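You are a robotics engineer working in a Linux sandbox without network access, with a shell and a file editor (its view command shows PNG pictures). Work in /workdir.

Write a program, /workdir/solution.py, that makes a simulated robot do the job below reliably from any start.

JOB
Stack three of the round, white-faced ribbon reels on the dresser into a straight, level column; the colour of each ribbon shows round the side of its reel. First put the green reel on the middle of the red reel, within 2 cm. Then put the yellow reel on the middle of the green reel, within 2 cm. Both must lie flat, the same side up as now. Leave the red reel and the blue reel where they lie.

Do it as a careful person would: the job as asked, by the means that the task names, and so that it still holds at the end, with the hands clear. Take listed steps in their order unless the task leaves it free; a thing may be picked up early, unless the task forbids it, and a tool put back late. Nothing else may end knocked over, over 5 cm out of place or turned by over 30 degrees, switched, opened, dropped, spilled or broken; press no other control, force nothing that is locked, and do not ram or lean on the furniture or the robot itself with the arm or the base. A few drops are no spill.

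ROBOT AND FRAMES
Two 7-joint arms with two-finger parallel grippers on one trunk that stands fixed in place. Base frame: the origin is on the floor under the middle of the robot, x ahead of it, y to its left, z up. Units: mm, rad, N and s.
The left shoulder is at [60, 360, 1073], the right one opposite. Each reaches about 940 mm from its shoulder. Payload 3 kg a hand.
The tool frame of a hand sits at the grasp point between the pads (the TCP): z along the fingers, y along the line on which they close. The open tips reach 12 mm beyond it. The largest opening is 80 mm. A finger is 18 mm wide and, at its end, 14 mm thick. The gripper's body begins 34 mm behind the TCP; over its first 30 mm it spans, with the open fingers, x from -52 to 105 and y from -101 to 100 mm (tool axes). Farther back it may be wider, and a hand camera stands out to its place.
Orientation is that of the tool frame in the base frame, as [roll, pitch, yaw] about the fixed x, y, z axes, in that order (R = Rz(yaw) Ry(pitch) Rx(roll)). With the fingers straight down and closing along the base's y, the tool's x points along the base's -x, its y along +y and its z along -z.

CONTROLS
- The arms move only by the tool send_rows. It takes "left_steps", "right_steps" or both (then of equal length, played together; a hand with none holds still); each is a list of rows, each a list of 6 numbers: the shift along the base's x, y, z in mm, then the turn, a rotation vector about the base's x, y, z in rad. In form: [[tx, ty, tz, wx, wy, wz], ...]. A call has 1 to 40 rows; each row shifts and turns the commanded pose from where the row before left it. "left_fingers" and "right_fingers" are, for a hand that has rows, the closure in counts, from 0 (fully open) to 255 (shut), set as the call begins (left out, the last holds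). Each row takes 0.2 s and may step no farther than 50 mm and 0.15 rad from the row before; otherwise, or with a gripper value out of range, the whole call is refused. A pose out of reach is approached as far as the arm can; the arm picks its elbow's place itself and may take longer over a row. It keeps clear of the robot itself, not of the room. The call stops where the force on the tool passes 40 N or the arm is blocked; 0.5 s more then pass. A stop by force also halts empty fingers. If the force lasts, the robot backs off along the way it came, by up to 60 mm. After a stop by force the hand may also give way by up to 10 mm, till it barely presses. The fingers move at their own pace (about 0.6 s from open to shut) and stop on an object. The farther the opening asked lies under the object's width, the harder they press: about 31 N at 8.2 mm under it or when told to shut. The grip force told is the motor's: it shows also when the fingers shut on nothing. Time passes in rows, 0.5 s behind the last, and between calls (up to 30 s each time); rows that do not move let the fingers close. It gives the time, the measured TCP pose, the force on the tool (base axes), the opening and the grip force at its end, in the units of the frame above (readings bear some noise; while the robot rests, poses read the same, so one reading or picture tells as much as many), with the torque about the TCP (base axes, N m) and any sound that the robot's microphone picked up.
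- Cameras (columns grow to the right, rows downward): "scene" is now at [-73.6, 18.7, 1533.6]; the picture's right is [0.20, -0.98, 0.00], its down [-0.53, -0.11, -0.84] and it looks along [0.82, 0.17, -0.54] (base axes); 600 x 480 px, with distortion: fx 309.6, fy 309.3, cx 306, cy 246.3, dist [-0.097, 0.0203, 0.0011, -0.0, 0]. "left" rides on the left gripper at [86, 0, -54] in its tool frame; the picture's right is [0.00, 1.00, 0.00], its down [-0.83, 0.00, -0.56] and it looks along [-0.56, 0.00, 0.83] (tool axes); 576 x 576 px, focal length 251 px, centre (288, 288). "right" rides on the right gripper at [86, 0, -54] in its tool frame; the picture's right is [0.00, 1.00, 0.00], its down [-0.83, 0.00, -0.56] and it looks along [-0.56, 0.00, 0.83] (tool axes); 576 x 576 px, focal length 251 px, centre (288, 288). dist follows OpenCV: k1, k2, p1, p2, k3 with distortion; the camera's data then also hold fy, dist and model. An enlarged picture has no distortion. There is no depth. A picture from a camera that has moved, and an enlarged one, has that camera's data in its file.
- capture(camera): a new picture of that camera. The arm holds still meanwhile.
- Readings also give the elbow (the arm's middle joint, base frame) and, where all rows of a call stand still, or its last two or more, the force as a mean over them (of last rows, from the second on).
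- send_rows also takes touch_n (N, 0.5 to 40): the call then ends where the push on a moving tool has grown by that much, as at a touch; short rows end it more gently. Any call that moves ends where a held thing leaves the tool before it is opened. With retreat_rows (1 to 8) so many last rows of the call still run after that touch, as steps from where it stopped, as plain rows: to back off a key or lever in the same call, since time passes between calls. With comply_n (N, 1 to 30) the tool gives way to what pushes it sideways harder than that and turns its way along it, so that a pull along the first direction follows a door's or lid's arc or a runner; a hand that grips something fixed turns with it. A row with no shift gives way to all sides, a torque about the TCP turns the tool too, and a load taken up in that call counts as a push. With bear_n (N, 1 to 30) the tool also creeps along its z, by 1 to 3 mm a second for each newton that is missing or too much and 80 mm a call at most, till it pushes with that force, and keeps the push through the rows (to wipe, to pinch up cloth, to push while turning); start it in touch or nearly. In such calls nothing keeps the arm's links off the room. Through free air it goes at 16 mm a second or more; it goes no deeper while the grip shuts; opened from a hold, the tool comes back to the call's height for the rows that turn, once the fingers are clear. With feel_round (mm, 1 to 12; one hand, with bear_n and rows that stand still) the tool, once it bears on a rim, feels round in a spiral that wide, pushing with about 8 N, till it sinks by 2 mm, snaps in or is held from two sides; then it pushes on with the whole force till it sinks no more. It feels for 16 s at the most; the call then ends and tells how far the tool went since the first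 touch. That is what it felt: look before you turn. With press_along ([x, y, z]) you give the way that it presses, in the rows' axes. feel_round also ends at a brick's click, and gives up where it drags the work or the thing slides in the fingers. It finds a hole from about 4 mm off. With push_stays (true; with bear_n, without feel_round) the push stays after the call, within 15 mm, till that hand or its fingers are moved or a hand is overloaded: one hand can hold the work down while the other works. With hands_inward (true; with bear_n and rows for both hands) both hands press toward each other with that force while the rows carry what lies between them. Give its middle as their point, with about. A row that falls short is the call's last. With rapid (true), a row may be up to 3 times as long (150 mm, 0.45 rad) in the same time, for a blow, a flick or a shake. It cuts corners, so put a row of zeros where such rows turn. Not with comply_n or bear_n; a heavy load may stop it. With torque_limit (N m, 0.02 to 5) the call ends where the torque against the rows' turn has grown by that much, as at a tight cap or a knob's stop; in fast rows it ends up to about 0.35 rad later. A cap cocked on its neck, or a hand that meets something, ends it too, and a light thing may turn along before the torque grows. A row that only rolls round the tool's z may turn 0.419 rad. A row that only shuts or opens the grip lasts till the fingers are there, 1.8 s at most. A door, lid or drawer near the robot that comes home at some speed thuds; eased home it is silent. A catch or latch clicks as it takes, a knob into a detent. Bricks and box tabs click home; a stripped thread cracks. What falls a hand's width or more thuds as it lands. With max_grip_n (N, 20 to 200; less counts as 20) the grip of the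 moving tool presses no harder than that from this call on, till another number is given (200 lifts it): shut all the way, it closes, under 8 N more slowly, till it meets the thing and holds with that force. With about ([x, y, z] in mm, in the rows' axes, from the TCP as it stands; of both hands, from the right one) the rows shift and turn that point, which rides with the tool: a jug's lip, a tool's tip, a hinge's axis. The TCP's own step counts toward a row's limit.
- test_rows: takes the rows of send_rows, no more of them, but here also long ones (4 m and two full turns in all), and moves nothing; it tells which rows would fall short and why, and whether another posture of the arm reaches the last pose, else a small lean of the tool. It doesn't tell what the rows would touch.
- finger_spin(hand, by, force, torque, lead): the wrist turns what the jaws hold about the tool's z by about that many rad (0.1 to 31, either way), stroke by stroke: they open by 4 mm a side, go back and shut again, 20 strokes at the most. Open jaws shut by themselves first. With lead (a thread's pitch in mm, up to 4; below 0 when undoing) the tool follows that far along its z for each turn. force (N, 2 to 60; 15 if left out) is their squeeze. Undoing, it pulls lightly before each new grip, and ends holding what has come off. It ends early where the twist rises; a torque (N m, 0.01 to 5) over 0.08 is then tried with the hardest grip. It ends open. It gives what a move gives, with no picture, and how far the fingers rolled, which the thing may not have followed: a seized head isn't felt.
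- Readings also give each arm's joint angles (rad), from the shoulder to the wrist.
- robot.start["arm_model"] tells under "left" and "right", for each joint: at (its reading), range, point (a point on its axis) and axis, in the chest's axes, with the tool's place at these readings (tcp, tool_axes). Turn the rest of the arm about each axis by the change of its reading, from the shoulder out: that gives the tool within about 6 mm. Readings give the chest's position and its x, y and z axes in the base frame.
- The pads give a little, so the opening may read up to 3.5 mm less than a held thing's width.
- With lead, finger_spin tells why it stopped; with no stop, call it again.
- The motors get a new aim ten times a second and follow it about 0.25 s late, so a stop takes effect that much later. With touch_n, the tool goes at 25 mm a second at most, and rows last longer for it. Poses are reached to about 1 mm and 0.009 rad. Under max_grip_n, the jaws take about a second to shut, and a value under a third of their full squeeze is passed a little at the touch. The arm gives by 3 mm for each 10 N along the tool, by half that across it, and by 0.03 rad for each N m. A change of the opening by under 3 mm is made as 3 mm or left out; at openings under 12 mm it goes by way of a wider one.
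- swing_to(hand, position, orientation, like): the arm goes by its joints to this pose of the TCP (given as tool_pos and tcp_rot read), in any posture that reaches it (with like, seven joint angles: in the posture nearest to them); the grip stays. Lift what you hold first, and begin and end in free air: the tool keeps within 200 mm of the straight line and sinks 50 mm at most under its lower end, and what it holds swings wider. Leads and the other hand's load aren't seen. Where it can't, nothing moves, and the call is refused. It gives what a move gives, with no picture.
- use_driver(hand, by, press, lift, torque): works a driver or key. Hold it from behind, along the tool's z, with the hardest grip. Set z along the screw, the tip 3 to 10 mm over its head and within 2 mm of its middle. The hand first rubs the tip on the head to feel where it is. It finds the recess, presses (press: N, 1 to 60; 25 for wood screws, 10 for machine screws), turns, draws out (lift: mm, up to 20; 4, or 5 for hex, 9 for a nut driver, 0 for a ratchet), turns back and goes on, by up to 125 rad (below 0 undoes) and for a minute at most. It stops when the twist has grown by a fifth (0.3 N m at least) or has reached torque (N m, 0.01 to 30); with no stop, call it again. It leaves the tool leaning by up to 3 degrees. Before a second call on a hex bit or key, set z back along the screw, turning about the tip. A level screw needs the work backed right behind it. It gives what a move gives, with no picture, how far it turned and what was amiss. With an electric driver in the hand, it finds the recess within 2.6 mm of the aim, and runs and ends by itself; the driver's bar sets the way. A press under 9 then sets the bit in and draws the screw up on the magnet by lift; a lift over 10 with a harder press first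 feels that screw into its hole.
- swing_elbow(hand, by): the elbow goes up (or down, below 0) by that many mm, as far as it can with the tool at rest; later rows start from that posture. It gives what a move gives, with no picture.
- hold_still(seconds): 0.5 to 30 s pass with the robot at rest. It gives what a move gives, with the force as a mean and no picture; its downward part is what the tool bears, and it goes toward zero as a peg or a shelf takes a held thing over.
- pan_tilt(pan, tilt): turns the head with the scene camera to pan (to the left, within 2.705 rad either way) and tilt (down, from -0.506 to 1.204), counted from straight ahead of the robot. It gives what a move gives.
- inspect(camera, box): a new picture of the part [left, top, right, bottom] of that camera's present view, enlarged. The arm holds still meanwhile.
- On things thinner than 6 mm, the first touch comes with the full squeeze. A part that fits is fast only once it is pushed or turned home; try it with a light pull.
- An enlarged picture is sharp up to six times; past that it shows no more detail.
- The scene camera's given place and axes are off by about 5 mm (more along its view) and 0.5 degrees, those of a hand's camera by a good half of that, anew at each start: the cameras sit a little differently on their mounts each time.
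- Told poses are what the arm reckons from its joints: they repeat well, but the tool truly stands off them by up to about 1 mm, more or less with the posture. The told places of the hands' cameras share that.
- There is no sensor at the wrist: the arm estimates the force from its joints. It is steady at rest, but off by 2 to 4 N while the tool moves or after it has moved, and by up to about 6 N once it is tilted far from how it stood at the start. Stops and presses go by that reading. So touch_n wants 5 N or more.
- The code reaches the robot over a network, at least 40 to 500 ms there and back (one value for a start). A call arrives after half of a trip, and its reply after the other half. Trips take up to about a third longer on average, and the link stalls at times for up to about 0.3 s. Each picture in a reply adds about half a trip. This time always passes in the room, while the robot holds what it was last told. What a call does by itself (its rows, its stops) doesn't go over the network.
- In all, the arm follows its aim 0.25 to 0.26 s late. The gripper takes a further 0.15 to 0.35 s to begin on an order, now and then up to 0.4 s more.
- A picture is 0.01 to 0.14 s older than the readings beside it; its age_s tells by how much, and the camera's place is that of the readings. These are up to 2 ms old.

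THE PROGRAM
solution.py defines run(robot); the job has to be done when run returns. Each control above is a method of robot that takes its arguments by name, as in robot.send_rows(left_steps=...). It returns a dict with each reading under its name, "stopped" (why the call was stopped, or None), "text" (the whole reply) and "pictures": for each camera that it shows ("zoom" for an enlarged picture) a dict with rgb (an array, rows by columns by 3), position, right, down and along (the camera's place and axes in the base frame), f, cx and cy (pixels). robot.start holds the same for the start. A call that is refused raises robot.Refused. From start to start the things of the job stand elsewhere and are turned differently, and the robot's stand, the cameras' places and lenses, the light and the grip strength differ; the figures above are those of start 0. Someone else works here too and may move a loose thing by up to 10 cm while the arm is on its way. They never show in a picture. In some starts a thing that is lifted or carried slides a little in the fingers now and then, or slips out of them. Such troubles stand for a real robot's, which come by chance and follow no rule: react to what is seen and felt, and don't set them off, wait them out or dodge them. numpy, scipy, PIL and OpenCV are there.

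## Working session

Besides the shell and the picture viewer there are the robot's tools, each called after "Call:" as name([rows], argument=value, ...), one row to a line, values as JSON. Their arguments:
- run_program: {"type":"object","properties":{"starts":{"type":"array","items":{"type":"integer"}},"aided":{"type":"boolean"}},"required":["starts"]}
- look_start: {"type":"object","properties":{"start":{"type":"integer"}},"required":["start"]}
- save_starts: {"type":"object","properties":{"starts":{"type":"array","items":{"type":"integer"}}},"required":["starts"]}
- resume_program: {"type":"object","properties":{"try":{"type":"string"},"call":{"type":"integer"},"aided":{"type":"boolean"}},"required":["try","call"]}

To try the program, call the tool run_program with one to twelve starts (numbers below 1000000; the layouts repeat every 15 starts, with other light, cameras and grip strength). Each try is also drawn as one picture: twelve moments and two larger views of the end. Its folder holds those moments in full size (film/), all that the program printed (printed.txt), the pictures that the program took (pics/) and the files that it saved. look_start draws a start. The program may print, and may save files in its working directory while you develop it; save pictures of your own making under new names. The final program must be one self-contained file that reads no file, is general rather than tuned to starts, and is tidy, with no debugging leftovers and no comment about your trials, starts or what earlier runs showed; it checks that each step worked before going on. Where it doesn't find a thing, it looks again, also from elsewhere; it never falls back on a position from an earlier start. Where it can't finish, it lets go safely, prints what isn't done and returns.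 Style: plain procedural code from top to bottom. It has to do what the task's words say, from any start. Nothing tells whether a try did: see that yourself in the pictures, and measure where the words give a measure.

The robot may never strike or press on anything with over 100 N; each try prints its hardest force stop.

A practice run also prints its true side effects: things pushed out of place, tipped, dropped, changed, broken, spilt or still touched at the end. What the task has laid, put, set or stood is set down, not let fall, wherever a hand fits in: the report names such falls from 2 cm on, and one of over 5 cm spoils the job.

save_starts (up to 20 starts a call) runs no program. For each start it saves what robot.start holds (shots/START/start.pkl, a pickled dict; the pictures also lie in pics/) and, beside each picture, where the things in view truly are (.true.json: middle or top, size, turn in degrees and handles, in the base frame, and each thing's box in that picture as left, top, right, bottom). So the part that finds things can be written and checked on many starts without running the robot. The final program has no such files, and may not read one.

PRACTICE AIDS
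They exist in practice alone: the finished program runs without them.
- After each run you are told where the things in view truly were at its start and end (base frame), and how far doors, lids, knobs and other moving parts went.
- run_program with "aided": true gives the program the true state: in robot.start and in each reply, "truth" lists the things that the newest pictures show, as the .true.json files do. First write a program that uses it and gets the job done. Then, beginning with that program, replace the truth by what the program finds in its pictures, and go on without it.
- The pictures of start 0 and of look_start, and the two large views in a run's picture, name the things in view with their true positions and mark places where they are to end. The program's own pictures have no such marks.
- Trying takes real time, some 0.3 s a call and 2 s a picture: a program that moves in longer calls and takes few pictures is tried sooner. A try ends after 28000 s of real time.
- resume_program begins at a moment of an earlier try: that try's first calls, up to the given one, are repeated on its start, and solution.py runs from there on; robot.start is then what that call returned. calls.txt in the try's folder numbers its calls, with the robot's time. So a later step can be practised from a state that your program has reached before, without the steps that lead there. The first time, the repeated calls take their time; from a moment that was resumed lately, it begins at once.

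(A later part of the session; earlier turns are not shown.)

```bash
cd /workdir && cat solution.py
```

```text
"""Stack the green ribbon reel on the red one, then the yellow reel on the green one.

Units are mm and rad in the base frame. A hand's pose is the array
[x, y, z, heading, lean]: the fingers close along a level line and lean from
straight down toward the heading. A reel that is gripped and set down with the
same lean stays level, and the lean gives the arm the reach that it needs.

The dict `world` holds what is known so far: the robot's last reading, the
dresser's height, the reels' middles and axes, and the place of the pen pot.
After every move the dresser is looked at anew, and the next move follows from
what is seen.
"""
import itertools

import cv2
import numpy as np
from scipy.optimize import least_squares
from scipy.spatial.transform import Rotation
from scipy.special import expit

# The job: (reel, the reel it goes on), in order.
STEPS = [("green", "red"), ("yellow", "green")]
STACK_TOLERANCE = 9.0
MAX_ROUNDS = 14

# The things on the dresser.
REEL_RADIUS, REEL_HEIGHT = 30.0, 18.0
RIBBON_RADIUS, RIBBON_WIDTH = 26.0, 15.0
# Hue, spread of the hue (degrees) and least saturation of each ribbon.
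RIBBONS = {"red": (355, 20, 0.24), "yellow": (42, 18, 0.25),
           "green": (140, 40, 0.10), "blue": (215, 25, 0.25)}
POT_RADIUS, PENS_RADIUS, PENS_HEIGHT = 40.0, 48.0, 180.0
FLAT_THINGS_HEIGHT = 4.0
# A reel tilted by more than LEANING leans on something; beyond STEEP a press could turn it over.
LEANING, STEEP = np.radians(12), np.radians(42)
# A reel's place is sure enough when its likely error is less than this.
SURE_ERROR = 8.0

# The space ahead of the robot that the cameras search.
ZONE_X, ZONE_Y, ZONE_Z = (540, 1000), (-480, 360), (780, 940)
# How far a hand may go behind the things on the dresser, or to the left of that space.
WALL_MARGIN = 85.0

# The robot.
HANDS = ("left", "right")
CAMERAS = ("scene", *HANDS)
OPEN, SHUT = 0, 255
SHOULDERS = {"left": np.array([60.0, 360.0, 1073.0]), "right": np.array([60.0, -360.0, 1073.0])}
SHOULDER_TO_WRIST, WRIST_OFFSET, WRIST_TO_TCP = 719.0, 88.0, 207.0
EASY_REACH = 820.0
# The left elbow's y stays under ELBOW_LIMIT, off the wall; a row may shift it by ELBOW_STEP.
ELBOW_LIMIT, ELBOW_STEP = 400.0, 15.0
FINGERS_DOWN = Rotation.from_matrix(np.diag([-1.0, 1.0, -1.0]))
# Boxes (x, y and z ranges in tool axes) that enclose the fingers and the rest of the hand.
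FINGER_BOXES = {
    OPEN: [box for side in (1, -1) for box in (((-10, 10), (side * 38, side * 56), (-8, 12)),
                                               ((-12, 12), (side * 38, side * 68), (-37, -12)))],
    SHUT: [((-10, 10), (-16, 16), (-8, 12)), ((-12, 12), (-28, 28), (-37, -12))]}
BODY_BOXES = [((-24, 24), (-102, 102), (-70, -35)), ((-32, 32), (-102, 102), (-105, -70)),
              ((-54, -30), (-45, 45), (-88, -50)), ((-55, 55), (-90, 90), (-270, -105)),
              ((75, 98), (-16, 16), (-90, -55)), ((98, 112), (-16, 16), (-90, -74))]
# Poses from which both hands look over the dresser; the first is where they rest.
LOOKOUTS = [{"left": (560, 230, 1110, -0.2, 0.35), "right": (530, -340, 1110, 0.4, 0.4)},
            {"left": (550, 130, 995, 0.05, 0.3), "right": (550, -190, 995, 0.15, 0.3)},
            {"left": (630, 290, 1030, -0.8, 0.25), "right": (620, -390, 1030, 0.8, 0.25)}]
# Leans for gripping a reel and for pressing on one, which may reach farther.
LEANS = {OPEN: np.radians([10, 14, 18, 21, 24, 27, 30, 32]), SHUT: np.radians([10, 18, 24, 30, 36, 41])}
# The finger tips stay TIP_GAP above a gripped reel's foot; a carried reel stays
# CARRY_GAP above the dresser and HOVER_GAP above other reels.
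TIP_GAP, CARRY_GAP, HOVER_GAP = 2.5, 24.0, 18.0
GRIP_FORCE, TOUCH_FORCE, DRAW_FORCE = 22, 6, 6
UP = np.array([0.0, 0.0, 1.0])


class Setback(Exception):
    """A move did not go as planned; the dresser has to be looked at anew."""


# ---------------------------------------------------------------- pictures

def unit(vectors):
    return vectors / np.linalg.norm(vectors, axis=-1, keepdims=True)


def project(picture, points):
    """Columns and rows at which points show in a picture."""
    offset = np.asarray(points, float) - picture["position"]
    scale = picture["f"] / np.maximum(offset @ picture["along"], 1.0)
    return (picture["cx"] + scale * (offset @ picture["right"]),
            picture["cy"] + scale * (offset @ picture["down"]))


def pixel_rays(picture, cols, rows):
    x = (cols + 0.5 - picture["cx"]) / picture["f"]
    y = (rows + 0.5 - picture["cy"]) / picture["f"]
    return unit(picture["along"] + x[:, None] * picture["right"] + y[:, None] * picture["down"])


def hsv_at(picture, points):
    """Hue, saturation and brightness where points show; NaN outside the picture."""
    cols, rows = (np.floor(v).astype(int) for v in project(picture, points))
    height, width = picture["hsv"].shape[:2]
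    inside = (cols >= 0) & (cols < width) & (rows >= 0) & (rows < height)
    values = picture["hsv"][rows.clip(0, height - 1), cols.clip(0, width - 1)]
    return np.where(inside[..., None], values, np.nan)


def balanced_hsv(rgb):
    """Hue, saturation and brightness of a picture whose brighter half is taken as white."""
    rgb = cv2.GaussianBlur(rgb.astype(np.float32), (0, 0), 1.0)
    pixels = rgb[::4, ::4].reshape(-1, 3)
    light = pixels.sum(axis=1)
    white = np.maximum(np.median(pixels[light >= np.median(light)], axis=0), 1)
    return cv2.cvtColor(rgb / white, cv2.COLOR_RGB2HSV)


def photograph(robot, camera, *regions):
    """One enlarged picture for each region, a box given by its x, y and z ranges."""
    whole = robot.capture(camera=camera)["pictures"][camera]
    height, width = whole["rgb"].shape[:2]
    pictures = []
    for region in regions:
        cols, rows = project(whole, list(itertools.product(*region)))
        cols, rows = cols.clip(0, width), rows.clip(0, height)
        if min(np.ptp(cols), np.ptp(rows)) > 20:
            box = [int(cols.min()), int(rows.min()), int(cols.max()), int(rows.max())]
            zoom = robot.inspect(camera=camera, box=box)["pictures"]["zoom"]
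            pictures.append(dict(zoom, camera=camera, hsv=balanced_hsv(zoom["rgb"])))
    return pictures


# ---------------------------------------------------------------- finding things

def ribbon_margin(eye, rays, middle, axis):
    """How far inside the visible part of a reel's ribbon each ray passes (below 0: outside)."""
    eye_z, rays_z = (eye - middle) @ axis, rays @ axis
    flat_eye = eye - middle - eye_z * axis
    flat_square = np.maximum(1 - rays_z ** 2, 1e-6)
    nearest = -(rays @ flat_eye) / flat_square
    miss_square = np.maximum(flat_eye @ flat_eye - nearest ** 2 * flat_square, 0)
    margin = RIBBON_RADIUS - np.sqrt(miss_square)
    for radius in (RIBBON_RADIUS, REEL_RADIUS):
        hit = nearest - np.sqrt(np.maximum(radius ** 2 - miss_square, 0) / flat_square)
        between_flanges = RIBBON_WIDTH / 2 - np.abs(eye_z + hit * rays_z)
        margin = np.minimum(margin, between_flanges * np.sqrt(flat_square))
    return margin


def fit_reel(picture, blob, tilted):
    """The reel whose ribbon best covers a coloured blob, and how well it does (0 to 1)."""
    eye = picture["position"]
    rows, cols = np.nonzero(blob)
    rays = pixel_rays(picture, cols, rows)
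    sight = unit(rays.mean(axis=0))
    side = unit(np.cross(UP, sight))
    distance = 2 * RIBBON_RADIUS / max(np.ptp(rays @ side), 1e-3)
    guess = eye + distance * sight + 0.75 * RIBBON_RADIUS * (np.cross(side, UP) - sight)

    pad = 3 + np.ptp(cols) // 8
    step = 1 + int(np.sqrt(len(rows) / 1500))
    rows, cols = np.mgrid[max(rows.min() - pad, 0):min(rows.max() + pad, blob.shape[0]):step,
                          max(cols.min() - pad, 0):min(cols.max() + pad, blob.shape[1]):step]
    rays, seen = pixel_rays(picture, cols.ravel(), rows.ravel()), blob[rows, cols].ravel()

    def axis(x):
        return unit(np.array([x[3], x[4], REEL_RADIUS])) if tilted else UP

    def margin(x):
        return ribbon_margin(eye, rays, guess + x[:3], axis(x))

    x = np.zeros(5 if tilted else 3)
    for softness in (1.2, 0.3):
        x = least_squares(lambda x: expit(margin(x) / softness) - seen, x, max_nfev=25, ftol=1e-4).x
    drawn = margin(x) > 0
    return {"middle": guess + x[:3], "axis": axis(x), "eye": eye, "camera": picture["camera"],
            "match": (drawn & seen).sum() / (drawn | seen).sum()}


def leans(axis):
    return axis[2] < np.cos(LEANING)


def sightings(picture, colour):
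    """All blobs of a ribbon's colour that have the shape of a ribbon on a flat or leaning reel."""
    hue, spread, palest = RIBBONS[colour]
    hues, saturation, brightness = cv2.split(picture["hsv"])
    mask = (np.abs((hues - hue + 180) % 360 - 180) < spread) & (saturation > palest) & (brightness > 0.06)
    count, labels, stats, _ = cv2.connectedComponentsWithStats(mask.astype(np.uint8), connectivity=4)
    found = []
    for label in range(1, count):
        left, top, width, height, area = stats[label]
        cut_off = min(left, top) == 0 or left + width == mask.shape[1] or top + height == mask.shape[0]
        if cut_off or area < 60 or width < 18:
            continue
        blob = labels == label
        if np.median(saturation[blob]) < palest + 0.1:
            continue
        reel = fit_reel(picture, blob, tilted=False)
        if reel["match"] < 0.88:
            tilted = fit_reel(picture, blob, tilted=True)
            if leans(tilted["axis"]) and tilted["match"] > max(reel["match"] + 0.08, 0.85):
                reel = tilted
        if reel["match"] > 0.7:
            found.append(reel)
    return found


def spread_of(sighting):
    """Covariance of a sighting: its direction is surer than its distance, which rests on its size."""
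    sight = sighting["middle"] - sighting["eye"]
    across = (2.0 + 0.003 * np.linalg.norm(sight)) * (2 if sighting["camera"] == "scene" else 1)
    along = max(0.6 * (1 - sighting["match"]), 0.03)
    return across ** 2 * np.eye(3) + along ** 2 * np.outer(sight, sight)


def agree(one, other):
    gap = one["middle"] - other["middle"]
    return gap @ np.linalg.solve(spread_of(one) + spread_of(other), gap) < 3.5 ** 2


def triangulate_reel(seen, heights):
    """A reel's (middle, axis, likely error) from the sightings that agree best, or None."""
    seen = sorted(seen, key=lambda s: -s["match"])
    best, best_support = None, 0.22
    for anchor in seen:
        group = [anchor]
        for other in seen:
            if other is not anchor and all(agree(member, other) for member in group):
                group.append(other)
        weights = [np.linalg.inv(spread_of(s)) for s in group]
        spread = np.linalg.inv(sum(weights))
        middle = spread @ sum(w @ s["middle"] for w, s in zip(weights, group))
        error = np.sqrt(np.trace(spread))
        in_zone = all(low < v < high for v, (low, high) in zip(middle, (ZONE_X, ZONE_Y, heights)))
        support = sum(s["match"] - 0.7 for s in group)
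        if in_zone and error < 20 and support > best_support:
            axis = unit(np.median([s["axis"] for s in group], axis=0))
            best, best_support = (middle, axis if leans(axis) else UP, error), support
    return best


def ring(radius, angles):
    return radius * np.stack([np.cos(angles), np.sin(angles), np.zeros_like(angles)], axis=-1)


def zone_grid(spacing, height):
    ticks = np.arange(*ZONE_X, spacing), np.arange(*ZONE_Y, spacing), height
    return np.stack(np.meshgrid(*ticks), axis=-1).reshape(-1, 3)


def find_pot(pictures, table):
    """The place of the pen pot: a dark column with a round foot on the bright dresser."""
    places = zone_grid(4.0, table)
    contrasts = []
    for picture in pictures:
        to_eye = picture["position"] - places
        facing = np.arctan2(to_eye[:, 1], to_eye[:, 0])[:, None]
        foot = places[:, None] + ring(POT_RADIUS - 3, facing + np.linspace(-1.3, 1.3, 7)) + 6 * UP
        column = places[:, None] + np.array([10, 30, 50, 70])[:, None] * UP
        around = places[:, None] + ring(POT_RADIUS + 7, facing + np.linspace(-1.6, 1.6, 9))
        dark = hsv_at(picture, np.hstack([foot, column]))[..., 2].mean(axis=1)
        bright = hsv_at(picture, around)[..., 2].mean(axis=1)
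        contrasts.append(1 - dark / np.maximum(bright, 0.3))
    views = np.isfinite(contrasts).sum(axis=0)
    contrast = np.nansum(contrasts, axis=0) / np.maximum(views, 2)
    return places[contrast.argmax()] if contrast.max() > 0.5 else None


def level_of(world, middle):
    """0 for a reel that lies on the dresser, 1 for one on another reel, and so on."""
    return max(int(round((middle[2] - world["table"]) / REEL_HEIGHT - 0.5)), 0)


def apart(one, other):
    return np.linalg.norm(one[:2] - other[:2])


def covers(upper, lower, within=1.5 * REEL_RADIUS):
    return apart(upper, lower) < within and upper[2] - lower[2] > 0.4 * REEL_HEIGHT


def look_over_dresser(robot, world, cameras, seen):
    """Add the cameras' sightings to `seen` ({colour: list}); returns the error of each reel found."""
    table = world["table"]
    height = (np.mean(ZONE_Z) if table is None else table + REEL_HEIGHT,)
    depth, half_way = (ZONE_X[0] + 20, ZONE_X[1] - 20), np.mean(ZONE_Y)
    halves = [(depth, (half_way - 45, ZONE_Y[1]), height), (depth, (ZONE_Y[0], half_way + 45), height)]
    pictures = [picture for camera in cameras for picture in photograph(robot, camera, *halves)]
    world["pictures"] += pictures
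    errors = {}
    for colour in seen:
        seen[colour] += [s for picture in pictures for s in sightings(picture, colour)]
        reel = triangulate_reel(seen[colour], ZONE_Z if table is None else (table - 8, table + 4 * REEL_HEIGHT))
        if reel is not None:
            world["reels"][colour], world["axes"][colour], errors[colour] = reel
    return errors


def survey(robot, world):
    """Find everything with empty hands, from further lookouts if need be.

    Returns the reels that are neither seen nor hidden under one that is.
    """
    reels, seen, pot = world["reels"], {colour: [] for colour in RIBBONS}, None
    world["pictures"] = []
    for number, lookout in enumerate(LOOKOUTS):
        move_both(robot, world, lookout)
        errors = look_over_dresser(robot, world, HANDS if number else CAMERAS, seen)
        if not world["table felt"] and len(errors) >= 2:
            world["table"] = np.median([reels[colour][2] for colour in errors]) - REEL_HEIGHT / 2
        if pot is None and world["table"] is not None:
            pot = find_pot(world["pictures"], world["table"])
        if len(errors) == len(RIBBONS) and max(errors.values()) < SURE_ERROR and pot is not None:
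            break
    move_both(robot, world, LOOKOUTS[0])
    if pot is not None:
        world["pot"] = pot
        world["places"].append(pot[:2])
    world["places"] += [reels[colour][:2] for colour in errors]
    hidden = [colour for colour in reels
              if any(covers(reels[upper], reels[colour], within=2 * REEL_RADIUS) for upper in errors)]
    return [colour for colour in RIBBONS if colour not in errors and colour not in hidden]
< truncated lines 323-578 >
...ip_pose(on_dresser, heading, start[4]), held=colour)


def poses_along(corners, step):
    """Poses on the straight lines between corners, no farther than `step` and 0.09 rad apart."""
    poses = [corners[0]]
    for start, end in zip(corners, corners[1:]):
        needed = max(np.linalg.norm((end - start)[:3]) / step, np.linalg.norm((end - start)[3:]) / 0.09)
        poses += list(np.linspace(start, end, int(needed) + 2)[1:])
    return poses


# ---------------------------------------------------------------- moving

def rotation_now(world, hand):
    return Rotation.from_euler("xyz", world["reading"][hand + "_tcp_rot"])


def pose_of(world, hand):
    _, closing, along = rotation_now(world, hand).as_matrix().T
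    heading = np.arctan2(-closing[0], closing[1])
    lean = np.arctan2(along @ ring(1.0, heading), -along[2])
    return np.array([*world["reading"][hand + "_tool_pos"], heading, lean])


def rows_for(world, hand, poses):
    """Rows that lead a hand from the first of the poses, where it is, through the others."""
    rotations = [rotation_now(world, hand)] + [rotation_of(pose) for pose in poses[1:]]
    turns = [(after * before.inv()).as_rotvec() for before, after in zip(rotations, rotations[1:])]
    return np.hstack([np.diff(poses, axis=0)[:, :3], turns]).tolist()


def send(robot, world, hand, rows, **options):
    """Play rows on one hand; returns why they were stopped, or None."""
    for first in range(0, len(rows), 40):
        world["reading"] = robot.send_rows(**{hand + "_steps": rows[first:first + 40]}, **options)
        if world["reading"]["stopped"]:
            return world["reading"]["stopped"]
    return None


def mind_left_elbow(robot, world):
    """Swing the left elbow up if it nears the wall; returns how many rows may safely follow."""
    if world["reading"]["left_elbow"][1] > ELBOW_LIMIT - 2 * ELBOW_STEP:
        world["reading"] = robot.swing_elbow(hand="left", by=100)
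    return max(int((ELBOW_LIMIT - world["reading"]["left_elbow"][1]) / ELBOW_STEP), 2)


def move(robot, world, hand, waypoints, step=32.0):
    """Move a hand through free air and make sure that it arrives."""
    for _ in range(2):
        rows = rows_for(world, hand, poses_along([pose_of(world, hand), *waypoints], step))
        while rows:
            count = mind_left_elbow(robot, world) if hand == "left" else len(rows)
            stopped = send(robot, world, hand, rows[:count])
            if stopped:
                raise Setback(f"the {hand} hand {stopped}")
            rows = rows[count:]
        waypoints = waypoints[-1:]
        miss = np.linalg.norm(pose_of(world, hand)[:3] - waypoints[0][:3])
        if miss < 3:
            return
    if miss > 6:
        raise Setback(f"the {hand} hand fell {miss:.0f} mm short")


def travel(robot, world, hand, goal):
    """Move an empty hand to `goal` by a route that keeps clear of the things on the dresser."""
    poses = route(world, hand, pose_of(world, hand), goal)
    if poses is None:
        raise Setback(f"the {hand} hand has no safe way to go")
    move(robot, world, hand, poses)


def move_both(robot, world, goals):
    """Move both empty hands at once, between poses in front of the dresser."""
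    ways = {hand: [pose_of(world, hand), np.array(goals[hand], float)] for hand in HANDS}
    if any(np.linalg.norm((end - start)[:3]) > 10 for start, end in ways.values()):
        count = min(41, max(len(poses_along(way, 30.0)) for way in ways.values()))
        world["reading"] = robot.send_rows(**{hand + "_steps": rows_for(world, hand, np.linspace(*way, count))
                                              for hand, way in ways.items()})
    mind_left_elbow(robot, world)


def make_room(robot, world, hand, places):
    """Draw the other hand back if `hand` is to work at places near it."""
    other = "right" if hand == "left" else "left"
    pose = pose_of(world, other)
    if min(apart(place, pose) for place in places) < 320:
        move(robot, world, other, [shifted(pose, up=90, back=120)])


def set_fingers(robot, world, hand, closure):
    send(robot, world, hand, [[0.0] * 6] * 6, **{hand + "_fingers": closure}, max_grip_n=GRIP_FORCE)


def holds_reel(world, hand):
    width, force = world["reading"][hand + "_width"], world["reading"][hand + "_grip_force"]
    return abs(width - 2 * REEL_RADIUS + 2) < 6 and force > 5


def feel_down(robot, world, hand, expected, beyond):
    """Lower a hand, slowly from near the `expected` height to `beyond` under it; True if it touched."""
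    height = pose_of(world, hand)[2]
    fast = max(height - expected - 5, 0)
    slow = max(height - fast - expected + beyond, 0)
    rows = [[0, 0, -float(way) / count, 0, 0, 0]
            for way, count in ((fast, int(np.ceil(fast / 3))), (slow, int(np.ceil(slow / 1.2))))
            for _ in range(count)]
    return bool(send(robot, world, hand, rows, touch_n=TOUCH_FORCE))


def withdraw(robot, world, hand):
    """Take an empty hand straight up out of the work, then back to where it rests."""
    for _ in range(3):
        try:
            pose = pose_of(world, hand)
            move(robot, world, hand, [shifted(pose, up=max(world["table"] + 85 - pose[2], 20))], step=12.0)
            if world["reading"][hand + "_width"] < 75:
                set_fingers(robot, world, hand, OPEN)
            travel(robot, world, hand, np.array(LOOKOUTS[0][hand], float))
            return
        except Setback as setback:
            print(setback)
    raise Setback(f"the {hand} hand can't get back to where it rests")


# ---------------------------------------------------------------- handling reels

def pick_up(robot, world, colour, hand, heading, lean):
    """Grip a reel across its middle and lift it clear of what it lay on."""
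    middle, axis = grip_middle(world, colour), world["axes"][colour]
    travel(robot, world, hand, shifted(grip_pose(middle, heading, lean), up=60, back=15))
    seen = middle if leans(axis) else look_closely(robot, hand, {colour: world["reels"][colour]})[colour]
    if seen is None:
        raise Setback(f"the {colour} reel is not to be seen where it was")
    moved, middle = apart(seen, middle) > 12, np.array([*seen[:2], middle[2]])
    if moved:
        world["reels"][colour] = middle
        merit, heading = best_heading(world, colour, hand, lean, middle, axis)
        if merit == -np.inf:
            raise Setback(f"the {colour} reel lies where this hand can't grip it")
        travel(robot, world, hand, shifted(grip_pose(middle, heading, lean), up=60))

    grip = grip_pose(middle, heading, lean)
    move(robot, world, hand, [shifted(grip, up=50), shifted(grip, up=40 if leans(axis) else 26)], step=10.0)
    if level_of(world, middle) == 0 and not leans(axis):
        touched = feel_down(robot, world, hand, grip[2] - TIP_GAP, beyond=14)
        rise = pose_of(world, hand)[2] + TIP_GAP - grip[2]
        if not touched or rise > 10:
            raise Setback(f"the fingers did not come down on the dresser beside the {colour} reel")
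        grip[2] += rise
        world["table"], world["table felt"] = world["table"] + rise, True
        move(robot, world, hand, [grip])
    elif feel_down(robot, world, hand, grip[2], beyond=0):
        raise Setback(f"the fingers met something beside the {colour} reel")

    set_fingers(robot, world, hand, SHUT)
    if not holds_reel(world, hand):
        set_fingers(robot, world, hand, OPEN)
        raise Setback(f"the fingers did not get hold of the {colour} reel")
    move(robot, world, hand, [shifted(grip, up=HOVER_GAP)], step=6.0)


def carry_over(robot, world, colour, hand, goal):
    """Carry the held reel until it hangs above `goal`; False if the hand can't go there."""
    poses = carrying_route(world, colour, hand, pose_of(world, hand), goal)
    if poses is None:
        return False
    move(robot, world, hand, poses, step=20.0)
    if not holds_reel(world, hand):
        raise Setback(f"the {colour} reel slipped out of the fingers")
    return True


def set_down(robot, world, colour, hand, height):
    """Lower the held reel until it rests, with its middle at about `height`, then let go."""
    pose = pose_of(world, hand)
    if not feel_down(robot, world, hand, pose[2] + height - held_middle(pose)[2], beyond=10):
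        print(f"felt nothing under the {colour} reel")
    world["reels"][colour], world["axes"][colour] = held_middle(pose_of(world, hand)), UP
    set_fingers(robot, world, hand, OPEN)


def put_on(robot, world, colour, hand, base):
    """Set the held reel on the middle of `base`, as the hand's camera shows the two."""
    for _ in range(3):
        goal = resting_place(world, base)
        if not carry_over(robot, world, colour, hand, goal):
            break
        held = held_middle(pose_of(world, hand))
        seen = look_closely(robot, hand, {colour: held, base: world["reels"][base]})
        if seen[base] is not None:
            offset = seen[base] - (held if seen[colour] is None else seen[colour])
            move(robot, world, hand, [pose_of(world, hand) + [*offset[:2], 0, 0, 0]], step=6.0)
            set_down(robot, world, colour, hand, goal[2])
            return
        print(f"the {base} reel is not to be seen where it was")
        look_over_dresser(robot, world, CAMERAS, {other: [] for other in RIBBONS if other != colour})
    raise Setback(f"the {hand} hand can't bring the {colour} reel onto the {base} one")


def put_aside(robot, world, colour, hand):
    """Set the held reel down on a bare part of the dresser, or else back where it was."""
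    for spot in free_spots(world, colour, held_middle(pose_of(world, hand))) + [world["reels"][colour]]:
        if carry_over(robot, world, colour, hand, spot):
            break
    set_down(robot, world, colour, hand, spot[2])


def draw_clear(robot, world, colour, hand, heading, lean, spot):
    """Press shut fingers lightly on a reel's upper face and draw it to a bare spot."""
    start, end = drawing_way(world, colour, spot)
    press = grip_pose(start, heading, lean)
    travel(robot, world, hand, shifted(press, up=45))
    set_fingers(robot, world, hand, SHUT)
    if not feel_down(robot, world, hand, press[2] + 5, beyond=16):
        raise Setback(f"the fingers did not come down on the {colour} reel")
    way = (end - start)[:2]
    count = int(np.linalg.norm(way) / 2) + 1
    stopped = send(robot, world, hand, [[*(way / count).tolist(), 0, 0, 0, 0]] * count,
                   bear_n=DRAW_FORCE, press_along=[0, 0, -1])
    if stopped:
        raise Setback(f"the {hand} hand {stopped}")


# ---------------------------------------------------------------- the job

def stacked(world, colour, base):
    upper, lower = world["reels"][colour], world["reels"][base]
    return (apart(upper, lower) < STACK_TOLERANCE and abs(upper[2] - lower[2] - REEL_HEIGHT) < 7
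            and not leans(world["axes"][colour]))


def next_move(world, colour, base):
    """The next move toward having `colour` on `base`: (kind, reel to move, plan, goal), or None.

    A reel goes straight onto its base if it can. One that leans, is in the way or has to
    change hands is put aside. One that can't be gripped where it lies is drawn clear.
    """
    reels, axes = world["reels"], world["axes"]
    in_the_way = [other for other, _ in STEPS if leans(axes[other]) or other != colour
                  and (covers(reels[other], reels[colour]) or covers(reels[other], reels[base]))]
    colour = max(in_the_way, key=lambda other: reels[other][2], default=colour)
    top = resting_place(world, base)
    if not in_the_way and all(best_heading(world, colour, hand, lean, top)[0] == -np.inf
                              for hand in HANDS for lean in LEANS[OPEN]):
        return None
    grips = [] if in_the_way else [("stack", top, plan_grip)]
    grips += [("put aside", spot, plan_grip) for spot in free_spots(world, colour, reels[colour])[:6]]
    draws = []
    if axes[colour][2] > np.cos(STEEP) and (leans(axes[colour]) or level_of(world, reels[colour]) == 0):
        draws = [("draw clear", spot, plan_draw) for spot in spots_to_draw_to(world, colour)]
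    failures = sum(apart(place, reels[colour]) < 12 for _, _, place in world["failures"])
    for kind, goal, planner in grips + draws if failures < 3 else draws + grips:
        plan = planner(world, colour, goal)
        if plan is not None:
            return kind, colour, plan, goal
    return None


def make_move(robot, world, kind, colour, plan, goal):
    """Make one move, as far as it can be made; ends with the hand empty and clear."""
    hand, place = plan[0], world["reels"][colour]
    print(f"{kind}: the {colour} reel, with the {hand} hand")
    try:
        make_room(robot, world, hand, [place, goal])
        if kind == "draw clear":
            draw_clear(robot, world, colour, *plan, goal)
        else:
            pick_up(robot, world, colour, *plan)
        if kind == "stack":
            put_on(robot, world, colour, hand, dict(STEPS)[colour])
    except (Setback, robot.Refused) as setback:
        print(setback)
        world["failures"].append((hand, colour, place))
    try:
        if holds_reel(world, hand):
            put_aside(robot, world, colour, hand)
    except (Setback, robot.Refused) as setback:
        print(setback)
    if holds_reel(world, hand):
        set_down(robot, world, colour, hand, world["table"] + REEL_HEIGHT / 2)
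    withdraw(robot, world, hand)


def build_column(robot, world):
    """Look and move by turns until the column is seen to stand; raises Setback if it can't be built."""
    for rounds_left in range(MAX_ROUNDS, -1, -1):
        missing = [colour for colour in survey(robot, world) if any(colour in step for step in STEPS)]
        if missing:
            trouble = f"the {missing[0]} reel is nowhere to be seen"
            continue
        world["to do"] = [step for step in STEPS if not stacked(world, *step)]
        if not world["to do"]:
            return
        chosen = next_move(world, *world["to do"][0])
        trouble = "too many moves went wrong" if chosen else "no hand has a safe way to do it"
        if chosen and rounds_left:
            make_move(robot, world, *chosen)
    raise Setback(trouble)


def run(robot):
    world = {"reading": robot.pan_tilt(pan=-0.05, tilt=0.68), "table": None, "table felt": False, "reels": {},
             "axes": {}, "pot": None, "places": [], "pictures": [], "failures": [], "to do": STEPS}
    try:
        build_column(robot, world)
    except (Setback, robot.Refused) as setback:
        print("giving up:", setback)
    for colour, base in STEPS:
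        if (colour, base) in world["to do"]:
            print(f"not done: the {colour} reel is not known to lie on the {base} one")
        else:
            offset = apart(world["reels"][colour], world["reels"][base])
            print(f"done: the {colour} reel lies on the {base} one, {offset:.0f} mm off its middle")
```

```bash
cd /workdir && sed -n 320,582p solution.py
```

```text
    hidden = [colour for colour in reels
              if any(covers(reels[upper], reels[colour], within=2 * REEL_RADIUS) for upper in errors)]
    return [colour for colour in RIBBONS if colour not in errors and colour not in hidden]


def look_closely(robot, hand, expected):
    """Measure reels ({colour: expected middle}) in one enlarged picture of a hand's camera."""
    middles = np.array(list(expected.values()))
    margin = np.array([65.0, 65.0, 20.0])
    pictures = photograph(robot, hand, list(zip(middles.min(axis=0) - margin, middles.max(axis=0) + margin)))
    found = {}
    for colour, middle in expected.items():
        near = [s for picture in pictures for s in sightings(picture, colour)
                if np.linalg.norm(s["middle"] - middle) < 40]
        found[colour] = max(near, key=lambda s: s["match"])["middle"] if near else None
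    return found


# ---------------------------------------------------------------- planning

def box_points(boxes, spacing):
    """Points spread over the faces of boxes."""
    points = []
    for box in boxes:
        ticks = [np.linspace(a, b, int(abs(b - a) / spacing) + 2) for a, b in box]
        points += [p for p in itertools.product(*ticks) if any(v in ends for v, ends in zip(p, box))]
    return np.array(points)


FINGER_POINTS = {closure: box_points(boxes, 8.0) for closure, boxes in FINGER_BOXES.items()}
BODY_POINTS = box_points(BODY_BOXES, 14.0)


def rotation_of(pose):
    return Rotation.from_euler("ZY", [pose[3], -pose[4]]) * FINGERS_DOWN


def grip_offset(heading, lean):
    """From a reel's middle to the TCP that holds it with the finger tips just above its foot."""
    tips_below_tcp = 12 * np.cos(lean) + 9 * np.sin(lean)
    return ring(-4 * np.sin(lean), np.array(heading)) + (tips_below_tcp + TIP_GAP - REEL_HEIGHT / 2) * UP


def grip_pose(middle, heading, lean):
    return np.array([*(middle + grip_offset(heading, lean)), heading, lean])


def held_middle(pose):
    return pose[:3] - grip_offset(*pose[3:])


def shifted(pose, up=0.0, back=0.0):
    return pose + [-back * np.cos(pose[3]), -back * np.sin(pose[3]), up, 0, 0]


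def resting_place(world, base):
    """The middle of a reel that lies on the reel `base`."""
    middle = world["reels"][base]
    return np.array([*middle[:2], world["table"] + (level_of(world, middle) + 1.5) * REEL_HEIGHT])


def grip_middle(world, colour):
    """Where to grip a reel: at its middle, or a little deeper if it leans."""
    if leans(world["axes"][colour]):
        return world["reels"][colour] - 7 * UP
    return resting_place(world, colour) - REEL_HEIGHT * UP


def drawing_way(world, colour, spot):
    """Where shut fingers "grip" before and after drawing a reel to `spot`: just over its upper face."""
    middle, axis = world["reels"][colour], world["axes"][colour]
    way = (spot - middle) * (1 - UP)
    if leans(axis):
        start = middle + REEL_HEIGHT / 2 * (axis + UP)
    else:
        start = resting_place(world, colour) + 0.55 * REEL_RADIUS * unit(way)
    return start, np.array([*(start + way)[:2], spot[2] + REEL_HEIGHT])


def spare_reach(hand, pose):
    """How far the arm is from being fully stretched."""
    along = rotation_of(pose).apply(UP)
    to_shoulder = SHOULDERS[hand] - (pose[:3] - WRIST_TO_TCP * along)
    sideways = unit(to_shoulder - (to_shoulder @ along) * along)
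    return SHOULDER_TO_WRIST - np.linalg.norm(to_shoulder - WRIST_OFFSET * sideways)


def obstacles(world, without=None):
    """What stands on the dresser, as upright cylinders: x, y, radius and top."""
    columns = []
    for colour, middle in world["reels"].items():
        axis = world["axes"][colour]
        top = world["table"] + (level_of(world, middle) + 1) * REEL_HEIGHT
        if leans(axis):
            top = middle[2] + REEL_HEIGHT / 2 * axis[2] + REEL_RADIUS * np.linalg.norm(axis[:2])
        if colour != without:
            columns.append((*middle[:2], REEL_RADIUS, top))
    if world["pot"] is not None:
        columns.append((*world["pot"][:2], PENS_RADIUS, world["table"] + PENS_HEIGHT))
    return np.array(columns)


def gaps_beside(points, columns):
    """The level distance of each point from each cylinder's side."""
    return np.linalg.norm(points[:, None, :2] - columns[:, :2], axis=2) - columns[:, 2]


def gap_to(points, columns):
    """The least distance of points from cylinders."""
    above = points[:, None, 2] - columns[:, 3]
    return np.hypot(gaps_beside(points, columns).clip(0), above.clip(0)).min(initial=np.inf)


def clearance(world, pose, columns, closure=OPEN):
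    """The hand's least distance from the obstacles, the dresser and the walls."""
    rotation = rotation_of(pose)
    body = pose[:3] + rotation.apply(BODY_POINTS)
    hand = np.vstack([body, pose[:3] + rotation.apply(FINGER_POINTS[closure])])
    back_wall = max(place[0] for place in world["places"]) + WALL_MARGIN
    return min(gap_to(hand, columns), back_wall - hand[:, 0].max(), ZONE_Y[1] + WALL_MARGIN - hand[:, 1].max(),
               body[:, 2].min() - world["table"] - FLAT_THINGS_HEIGHT)


def best_heading(world, colour, hand, lean, middle, axis=UP, closure=OPEN):
    """The best (merit, heading) for holding a reel at `middle`; the merit is -inf if none is safe."""
    columns = obstacles(world, without=colour)
    beside = columns[gaps_beside(middle[None], columns)[0] > 0]
    outward = np.arctan2(middle[1] - SHOULDERS[hand][1], middle[0] - SHOULDERS[hand][0])
    best = (-np.inf, outward)
    for turn in np.radians(np.arange(-80, 81, 8)):
        pose = grip_pose(middle, outward + turn, lean)
        reach = spare_reach(hand, pose)
        askew = abs(axis @ ring(1.0, pose[3] + np.pi / 2))
        room = clearance(world, pose, columns, closure) if reach > 3 and askew < 0.22 else 0
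        if room > 3:
            view = gap_to(middle - np.array([[30], [50]]) * ring(1.0, pose[3]), beside)
            merit = min(room, 18) + 0.5 * min(reach, 24) + 0.2 * min(view, 25) - 5 * abs(turn) - 40 * askew
            best = max(best, (merit, pose[3]))
    return best


def ways_to_hold(world, colour, middles, axis, closure):
    """Each safe (hand, heading, lean) at the first of the middles that also serves the others, best first.

    A hand that is far off or keeps failing with this reel is chosen less readily.
    """
    options = []
    for hand, lean in itertools.product(HANDS, LEANS[closure]):
        merit, heading = best_heading(world, colour, hand, lean, middles[0], axis, closure)
        if merit > -np.inf:
            merit = min([merit] + [best_heading(world, colour, hand, lean, middle)[0] for middle in middles[1:]])
            failures = sum(failure[:2] == (hand, colour) for failure in world["failures"])
            merit -= 6 * abs(lean - 0.3) + 0.01 * abs(middles[0][1] - SHOULDERS[hand][1]) + 10 * max(failures - 1, 0)
            options.append((merit, hand, heading, lean))
    return [option[1:] for option in sorted(options, reverse=True) if option[0] > -np.inf]


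def plan_grip(world, colour, goal):
    """The best (hand, heading, lean) for gripping a reel and carrying it to `goal`, or None."""
    start = grip_middle(world, colour)
    for hand, heading, lean in ways_to_hold(world, colour, [start, goal], world["axes"][colour], OPEN):
        lifted = shifted(grip_pose(start, heading, lean), up=HOVER_GAP)
        if carrying_route(world, colour, hand, lifted, goal) is not None:
            return hand, heading, lean
    return None


def plan_draw(world, colour, spot):
    """The best (hand, heading, lean) for pressing on a reel and drawing it to `spot`, or None."""
    way = np.linspace(*drawing_way(world, colour, spot), 8)
    columns = obstacles(world, without=colour)
    for hand, heading, lean in ways_to_hold(world, colour, way[:1], UP, SHUT):
        poses = [grip_pose(middle, heading, lean) for middle in way]
        if all(min(spare_reach(hand, pose), clearance(world, pose, columns, SHUT)) > 3 for pose in poses):
            return hand, heading, lean
    return None


def free_spots(world, colour, origin):
    """Middles for a reel on bare parts of the dresser: near `origin` and in both arms' reach first.

    The dresser's top is known to extend between the places where things have stood.
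    """
    known_top = cv2.convexHull(np.float32(world["places"]))
    patch = np.vstack([ring(radius, np.linspace(0, 2 * np.pi, 16, endpoint=False)) for radius in (15, 30, 42)])
    columns = obstacles(world, without=colour)
    spots = []
    for spot in zone_grid(15.0, world["table"]):
        if cv2.pointPolygonTest(known_top, spot[:2].tolist(), True) > -8 and gap_to(spot[None], columns) > 60:
            saturation = np.concatenate([hsv_at(picture, spot + patch)[:, 1] for picture in world["pictures"]])
            if np.sum(saturation > 0.25) < 0.1 * np.isfinite(saturation).sum():
                spots.append(spot + REEL_HEIGHT / 2 * UP)

    def effort(spot):
        stretch = max(apart(spot, shoulder) for shoulder in SHOULDERS.values()) - EASY_REACH
        return apart(spot, origin) + 1.5 * max(stretch, 0)

    return sorted(spots, key=effort)


def spots_to_draw_to(world, colour):
    """The free spots near a reel to which it can slide without coming nearer to a neighbour."""
    middle = world["reels"][colour]
    columns = obstacles(world, without=colour)
    least_gaps = np.minimum(gaps_beside(middle[None], columns) - 1, REEL_RADIUS + 8)
    return [spot for spot in free_spots(world, colour, middle) if 25 < apart(spot, middle) < 110
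            and (gaps_beside(np.linspace(middle, spot, 12), columns) >= least_gaps).all()]


def ways_between(world, start, goal):
    """Corners of ways from `start` to `goal`: the straight one first, then wider and higher detours."""
    front = min(place[0] for place in world["places"])
    for up, back in sorted(itertools.product((0, 15, 30, 60), (0, 30, 60, 100, 150)), key=lambda o: 4 * o[0] + o[1]):
        raised = shifted(start, up)
        half_way = shifted((start + goal) / 2, up)
        half_way[0] -= np.clip(half_way[0] - front, 0, back)
        yield [raised, half_way, goal]
        lane = max(min(start[0], goal[0]) - back, front)
        yield [raised, *(np.array([min(lane, end[0]), *shifted(end, up)[1:]]) for end in (start, goal)), goal]


def route(world, hand, start, goal, held=None):
    """Poses that lead a hand to `goal` with room to spare, or None if there is no safe way.

    A held reel is kept low over the dresser, and rises where it passes over other reels.
    """
    columns = obstacles(world, without=held)
    reels = columns[columns[:, 2] == REEL_RADIUS]
    rim = ring(REEL_RADIUS, np.linspace(0, 2 * np.pi, 20)) - REEL_HEIGHT / 2 * UP

    def lifted(pose):
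        middle = held_middle(pose)
        ramps = reels[:, 3] + HOVER_GAP - (gaps_beside(middle[None], reels)[0] - 2 * REEL_RADIUS).clip(0)
        foot = ramps.max(initial=world["table"] + CARRY_GAP)
        return shifted(pose, up=max(foot + REEL_HEIGHT / 2 - middle[2], 0)) if held else pose

    def room(pose):
        return min(clearance(world, pose, columns), spare_reach(hand, pose) + 15,
                   gap_to(held_middle(pose) + rim, columns) if held else np.inf)

    room_at_ends = min(room(lifted(start)), room(lifted(goal)))
    best, best_room = None, min(4, room_at_ends - 1)
    for corners in ways_between(world, start, goal):
        poses = [lifted(pose) for pose in poses_along(corners, 16.0 if held else 30.0)]
        least = min(room(pose) for pose in poses_along(poses, 16.0))
        if least > best_room:
            best, best_room = poses, least
        if best_room >= min(15, room_at_ends - 1) and best is not None:
            break
    return best


def carrying_route(world, colour, hand, start, goal):
    """Poses that carry a held reel until it hangs above `goal`, or None if there is no safe way."""
    merit, heading = best_heading(world, colour, hand, start[4], goal)
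    if merit == -np.inf:
        return None
    on_dresser = np.array([*goal[:2], world["table"] + REEL_HEIGHT / 2])
    return route(world, hand, start, grip_pose(on_dresser, heading, start[4]), held=colour)


def poses_along(corners, step):
    """Poses on the straight lines between corners, no farther than `step` and 0.09 rad apart."""
```

```bash
cd /workdir && ls runs/021_start111 runs/021_start111/pics | head -120; cat t11.py; timeout 500 python3 t11.py runs/021_start111 yellow
```

```text
runs/021_start111:
calls.txt
film
film.png
pics
printed.txt
solution.py

runs/021_start111/pics:
000_left.json
000_left.png
000_right.json
000_right.png
000_scene.json
000_scene.png
003_scene.json
003_scene.png
004_zoom.json
004_zoom.png
005_zoom.json
005_zoom.png
006_left.json
006_left.png
007_zoom.json
007_zoom.png
008_zoom.json
008_zoom.png
009_right.json
009_right.png
010_zoom.json
010_zoom.png
011_zoom.json
011_zoom.png
018_left.json
018_left.png
019_zoom.json
019_zoom.png
033_left.json
033_left.png
034_zoom.json
034_zoom.png
044_scene.json
044_scene.png
045_zoom.json
045_zoom.png
046_zoom.json
046_zoom.png
047_left.json
047_left.png
048_zoom.json
048_zoom.png
049_zoom.json
049_zoom.png
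050_right.json
050_right.png
051_zoom.json
051_zoom.png
052_zoom.json
052_zoom.png
060_left.json
060_left.png
061_zoom.json
061_zoom.png
067_scene.json
067_scene.png
068_zoom.json
068_zoom.png
069_zoom.json
069_zoom.png
070_left.json
070_left.png
071_zoom.json
071_zoom.png
072_zoom.json
072_zoom.png
073_right.json
073_right.png
074_zoom.json
074_zoom.png
075_zoom.json
075_zoom.png
083_left.json
083_left.png
084_zoom.json
084_zoom.png
090_scene.json
090_scene.png
091_zoom.json
091_zoom.png
092_zoom.json
092_zoom.png
093_left.json
093_left.png
094_zoom.json
094_zoom.png
095_zoom.json
095_zoom.png
096_right.json
096_right.png
097_zoom.json
097_zoom.png
098_zoom.json
098_zoom.png
107_right.json
107_right.png
108_zoom.json
108_zoom.png
117_right.json
117_right.png
118_zoom.json
118_zoom.png
127_scene.json
127_scene.png
128_zoom.json
128_zoom.png
129_zoom.json
129_zoom.png
130_left.json
130_left.png
131_zoom.json
import sys, glob, json
from main import *
d, colour = sys.argv[1], sys.argv[2]
for f in sorted(glob.glob(d + '/pics/*_zoom.png')):
    j = json.load(open(f[:-3] + 'json'))
    rgb = cv2.imread(f)[..., ::-1]
    if len(sys.argv) > 3: print(j); break
    p = {k: np.array(v) if isinstance(v, list) else v for k, v in j.items()}
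    p.update(hsv=balanced_hsv(rgb), camera='x')
    s = [(x['middle'].round().tolist(), round(x['match'], 2)) for x in sightings(p, colour) if x['match'] > 0.85]
    if s: print(f[-12:], p['position'].round(), s)
004_zoom.png [ -76.   -4. 1524.] [([804.0, -16.0, 879.0], np.float64(0.95))]
007_zoom.png [ 463.  249. 1129.] [([848.0, -11.0, 867.0], np.float64(0.94))]
008_zoom.png [ 463.  249. 1129.] [([851.0, -14.0, 865.0], np.float64(0.96))]
010_zoom.png [ 437. -379. 1127.] [([842.0, -5.0, 863.0], np.float64(0.96))]
011_zoom.png [ 437. -379. 1127.] [([840.0, -7.0, 864.0], np.float64(0.96))]
034_zoom.png [648. 187. 935.] [([864.0, -30.0, 857.0], np.float64(0.88))]
045_zoom.png [ -76.   -4. 1524.] [([807.0, -16.0, 876.0], np.float64(0.94))]
048_zoom.png [ 464.  249. 1130.] [([851.0, -13.0, 865.0], np.float64(0.94))]
049_zoom.png [ 464.  249. 1130.] [([848.0, -11.0, 867.0], np.float64(0.96))]
051_zoom.png [ 437. -379. 1127.] [([842.0, -5.0, 863.0], np.float64(0.96))]
052_zoom.png [ 437. -379. 1127.] [([845.0, -2.0, 861.0], np.float64(0.95))]
061_zoom.png [737.  40. 955.] [([851.0, -17.0, 864.0], np.float64(0.98))]
068_zoom.png [ -76.   -4. 1524.] [([805.0, -16.0, 877.0], np.float64(0.95))]
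071_zoom.png [ 464.  248. 1129.] [([851.0, -13.0, 866.0], np.float64(0.94))]
072_zoom.png [ 464.  248. 1129.] [([848.0, -11.0, 867.0], np.float64(0.95))]
074_zoom.png [ 437. -379. 1126.] [([845.0, -3.0, 861.0], np.float64(0.97))]
075_zoom.png [ 437. -379. 1126.] [([844.0, -4.0, 862.0], np.float64(0.93))]
084_zoom.png [738.  40. 955.] [([851.0, -17.0, 864.0], np.float64(0.98))]
091_zoom.png [ -76.   -4. 1524.] [([804.0, -16.0, 878.0], np.float64(0.96))]
094_zoom.png [ 464.  248. 1129.] [([853.0, -15.0, 864.0], np.float64(0.94))]
095_zoom.png [ 464.  248. 1129.] [([848.0, -11.0, 868.0], np.float64(0.97))]
097_zoom.png [ 437. -379. 1126.] [([842.0, -6.0, 863.0], np.float64(0.96))]
098_zoom.png [ 437. -379. 1126.] [([848.0, 0.0, 859.0], np.float64(0.93))]
108_zoom.png [749. -85. 951.] [([837.0, -14.0, 870.0], np.float64(0.97))]
118_zoom.png [661.  97. 946.] [([742.0, 161.0, 924.0], np.float64(0.97))]
128_zoom.png [ -76.   -4. 1524.] [([717.0, 150.0, 911.0], np.float64(0.95))]
131_zoom.png [ 463.  249. 1129.] [([749.0, 159.0, 907.0], np.float64(0.96))]
134_zoom.png [ 438. -378. 1127.] [([742.0, 163.0, 902.0], np.float64(0.97))]
135_zoom.png [ 438. -378. 1127.] [([745.0, 169.0, 900.0], np.float64(0.95))]
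```

Call:
save_starts(starts=[111])

```text
shots/111: start.pkl, pics/000_scene.true.json, pics/000_right.true.json, pics/000_left.true.json
```

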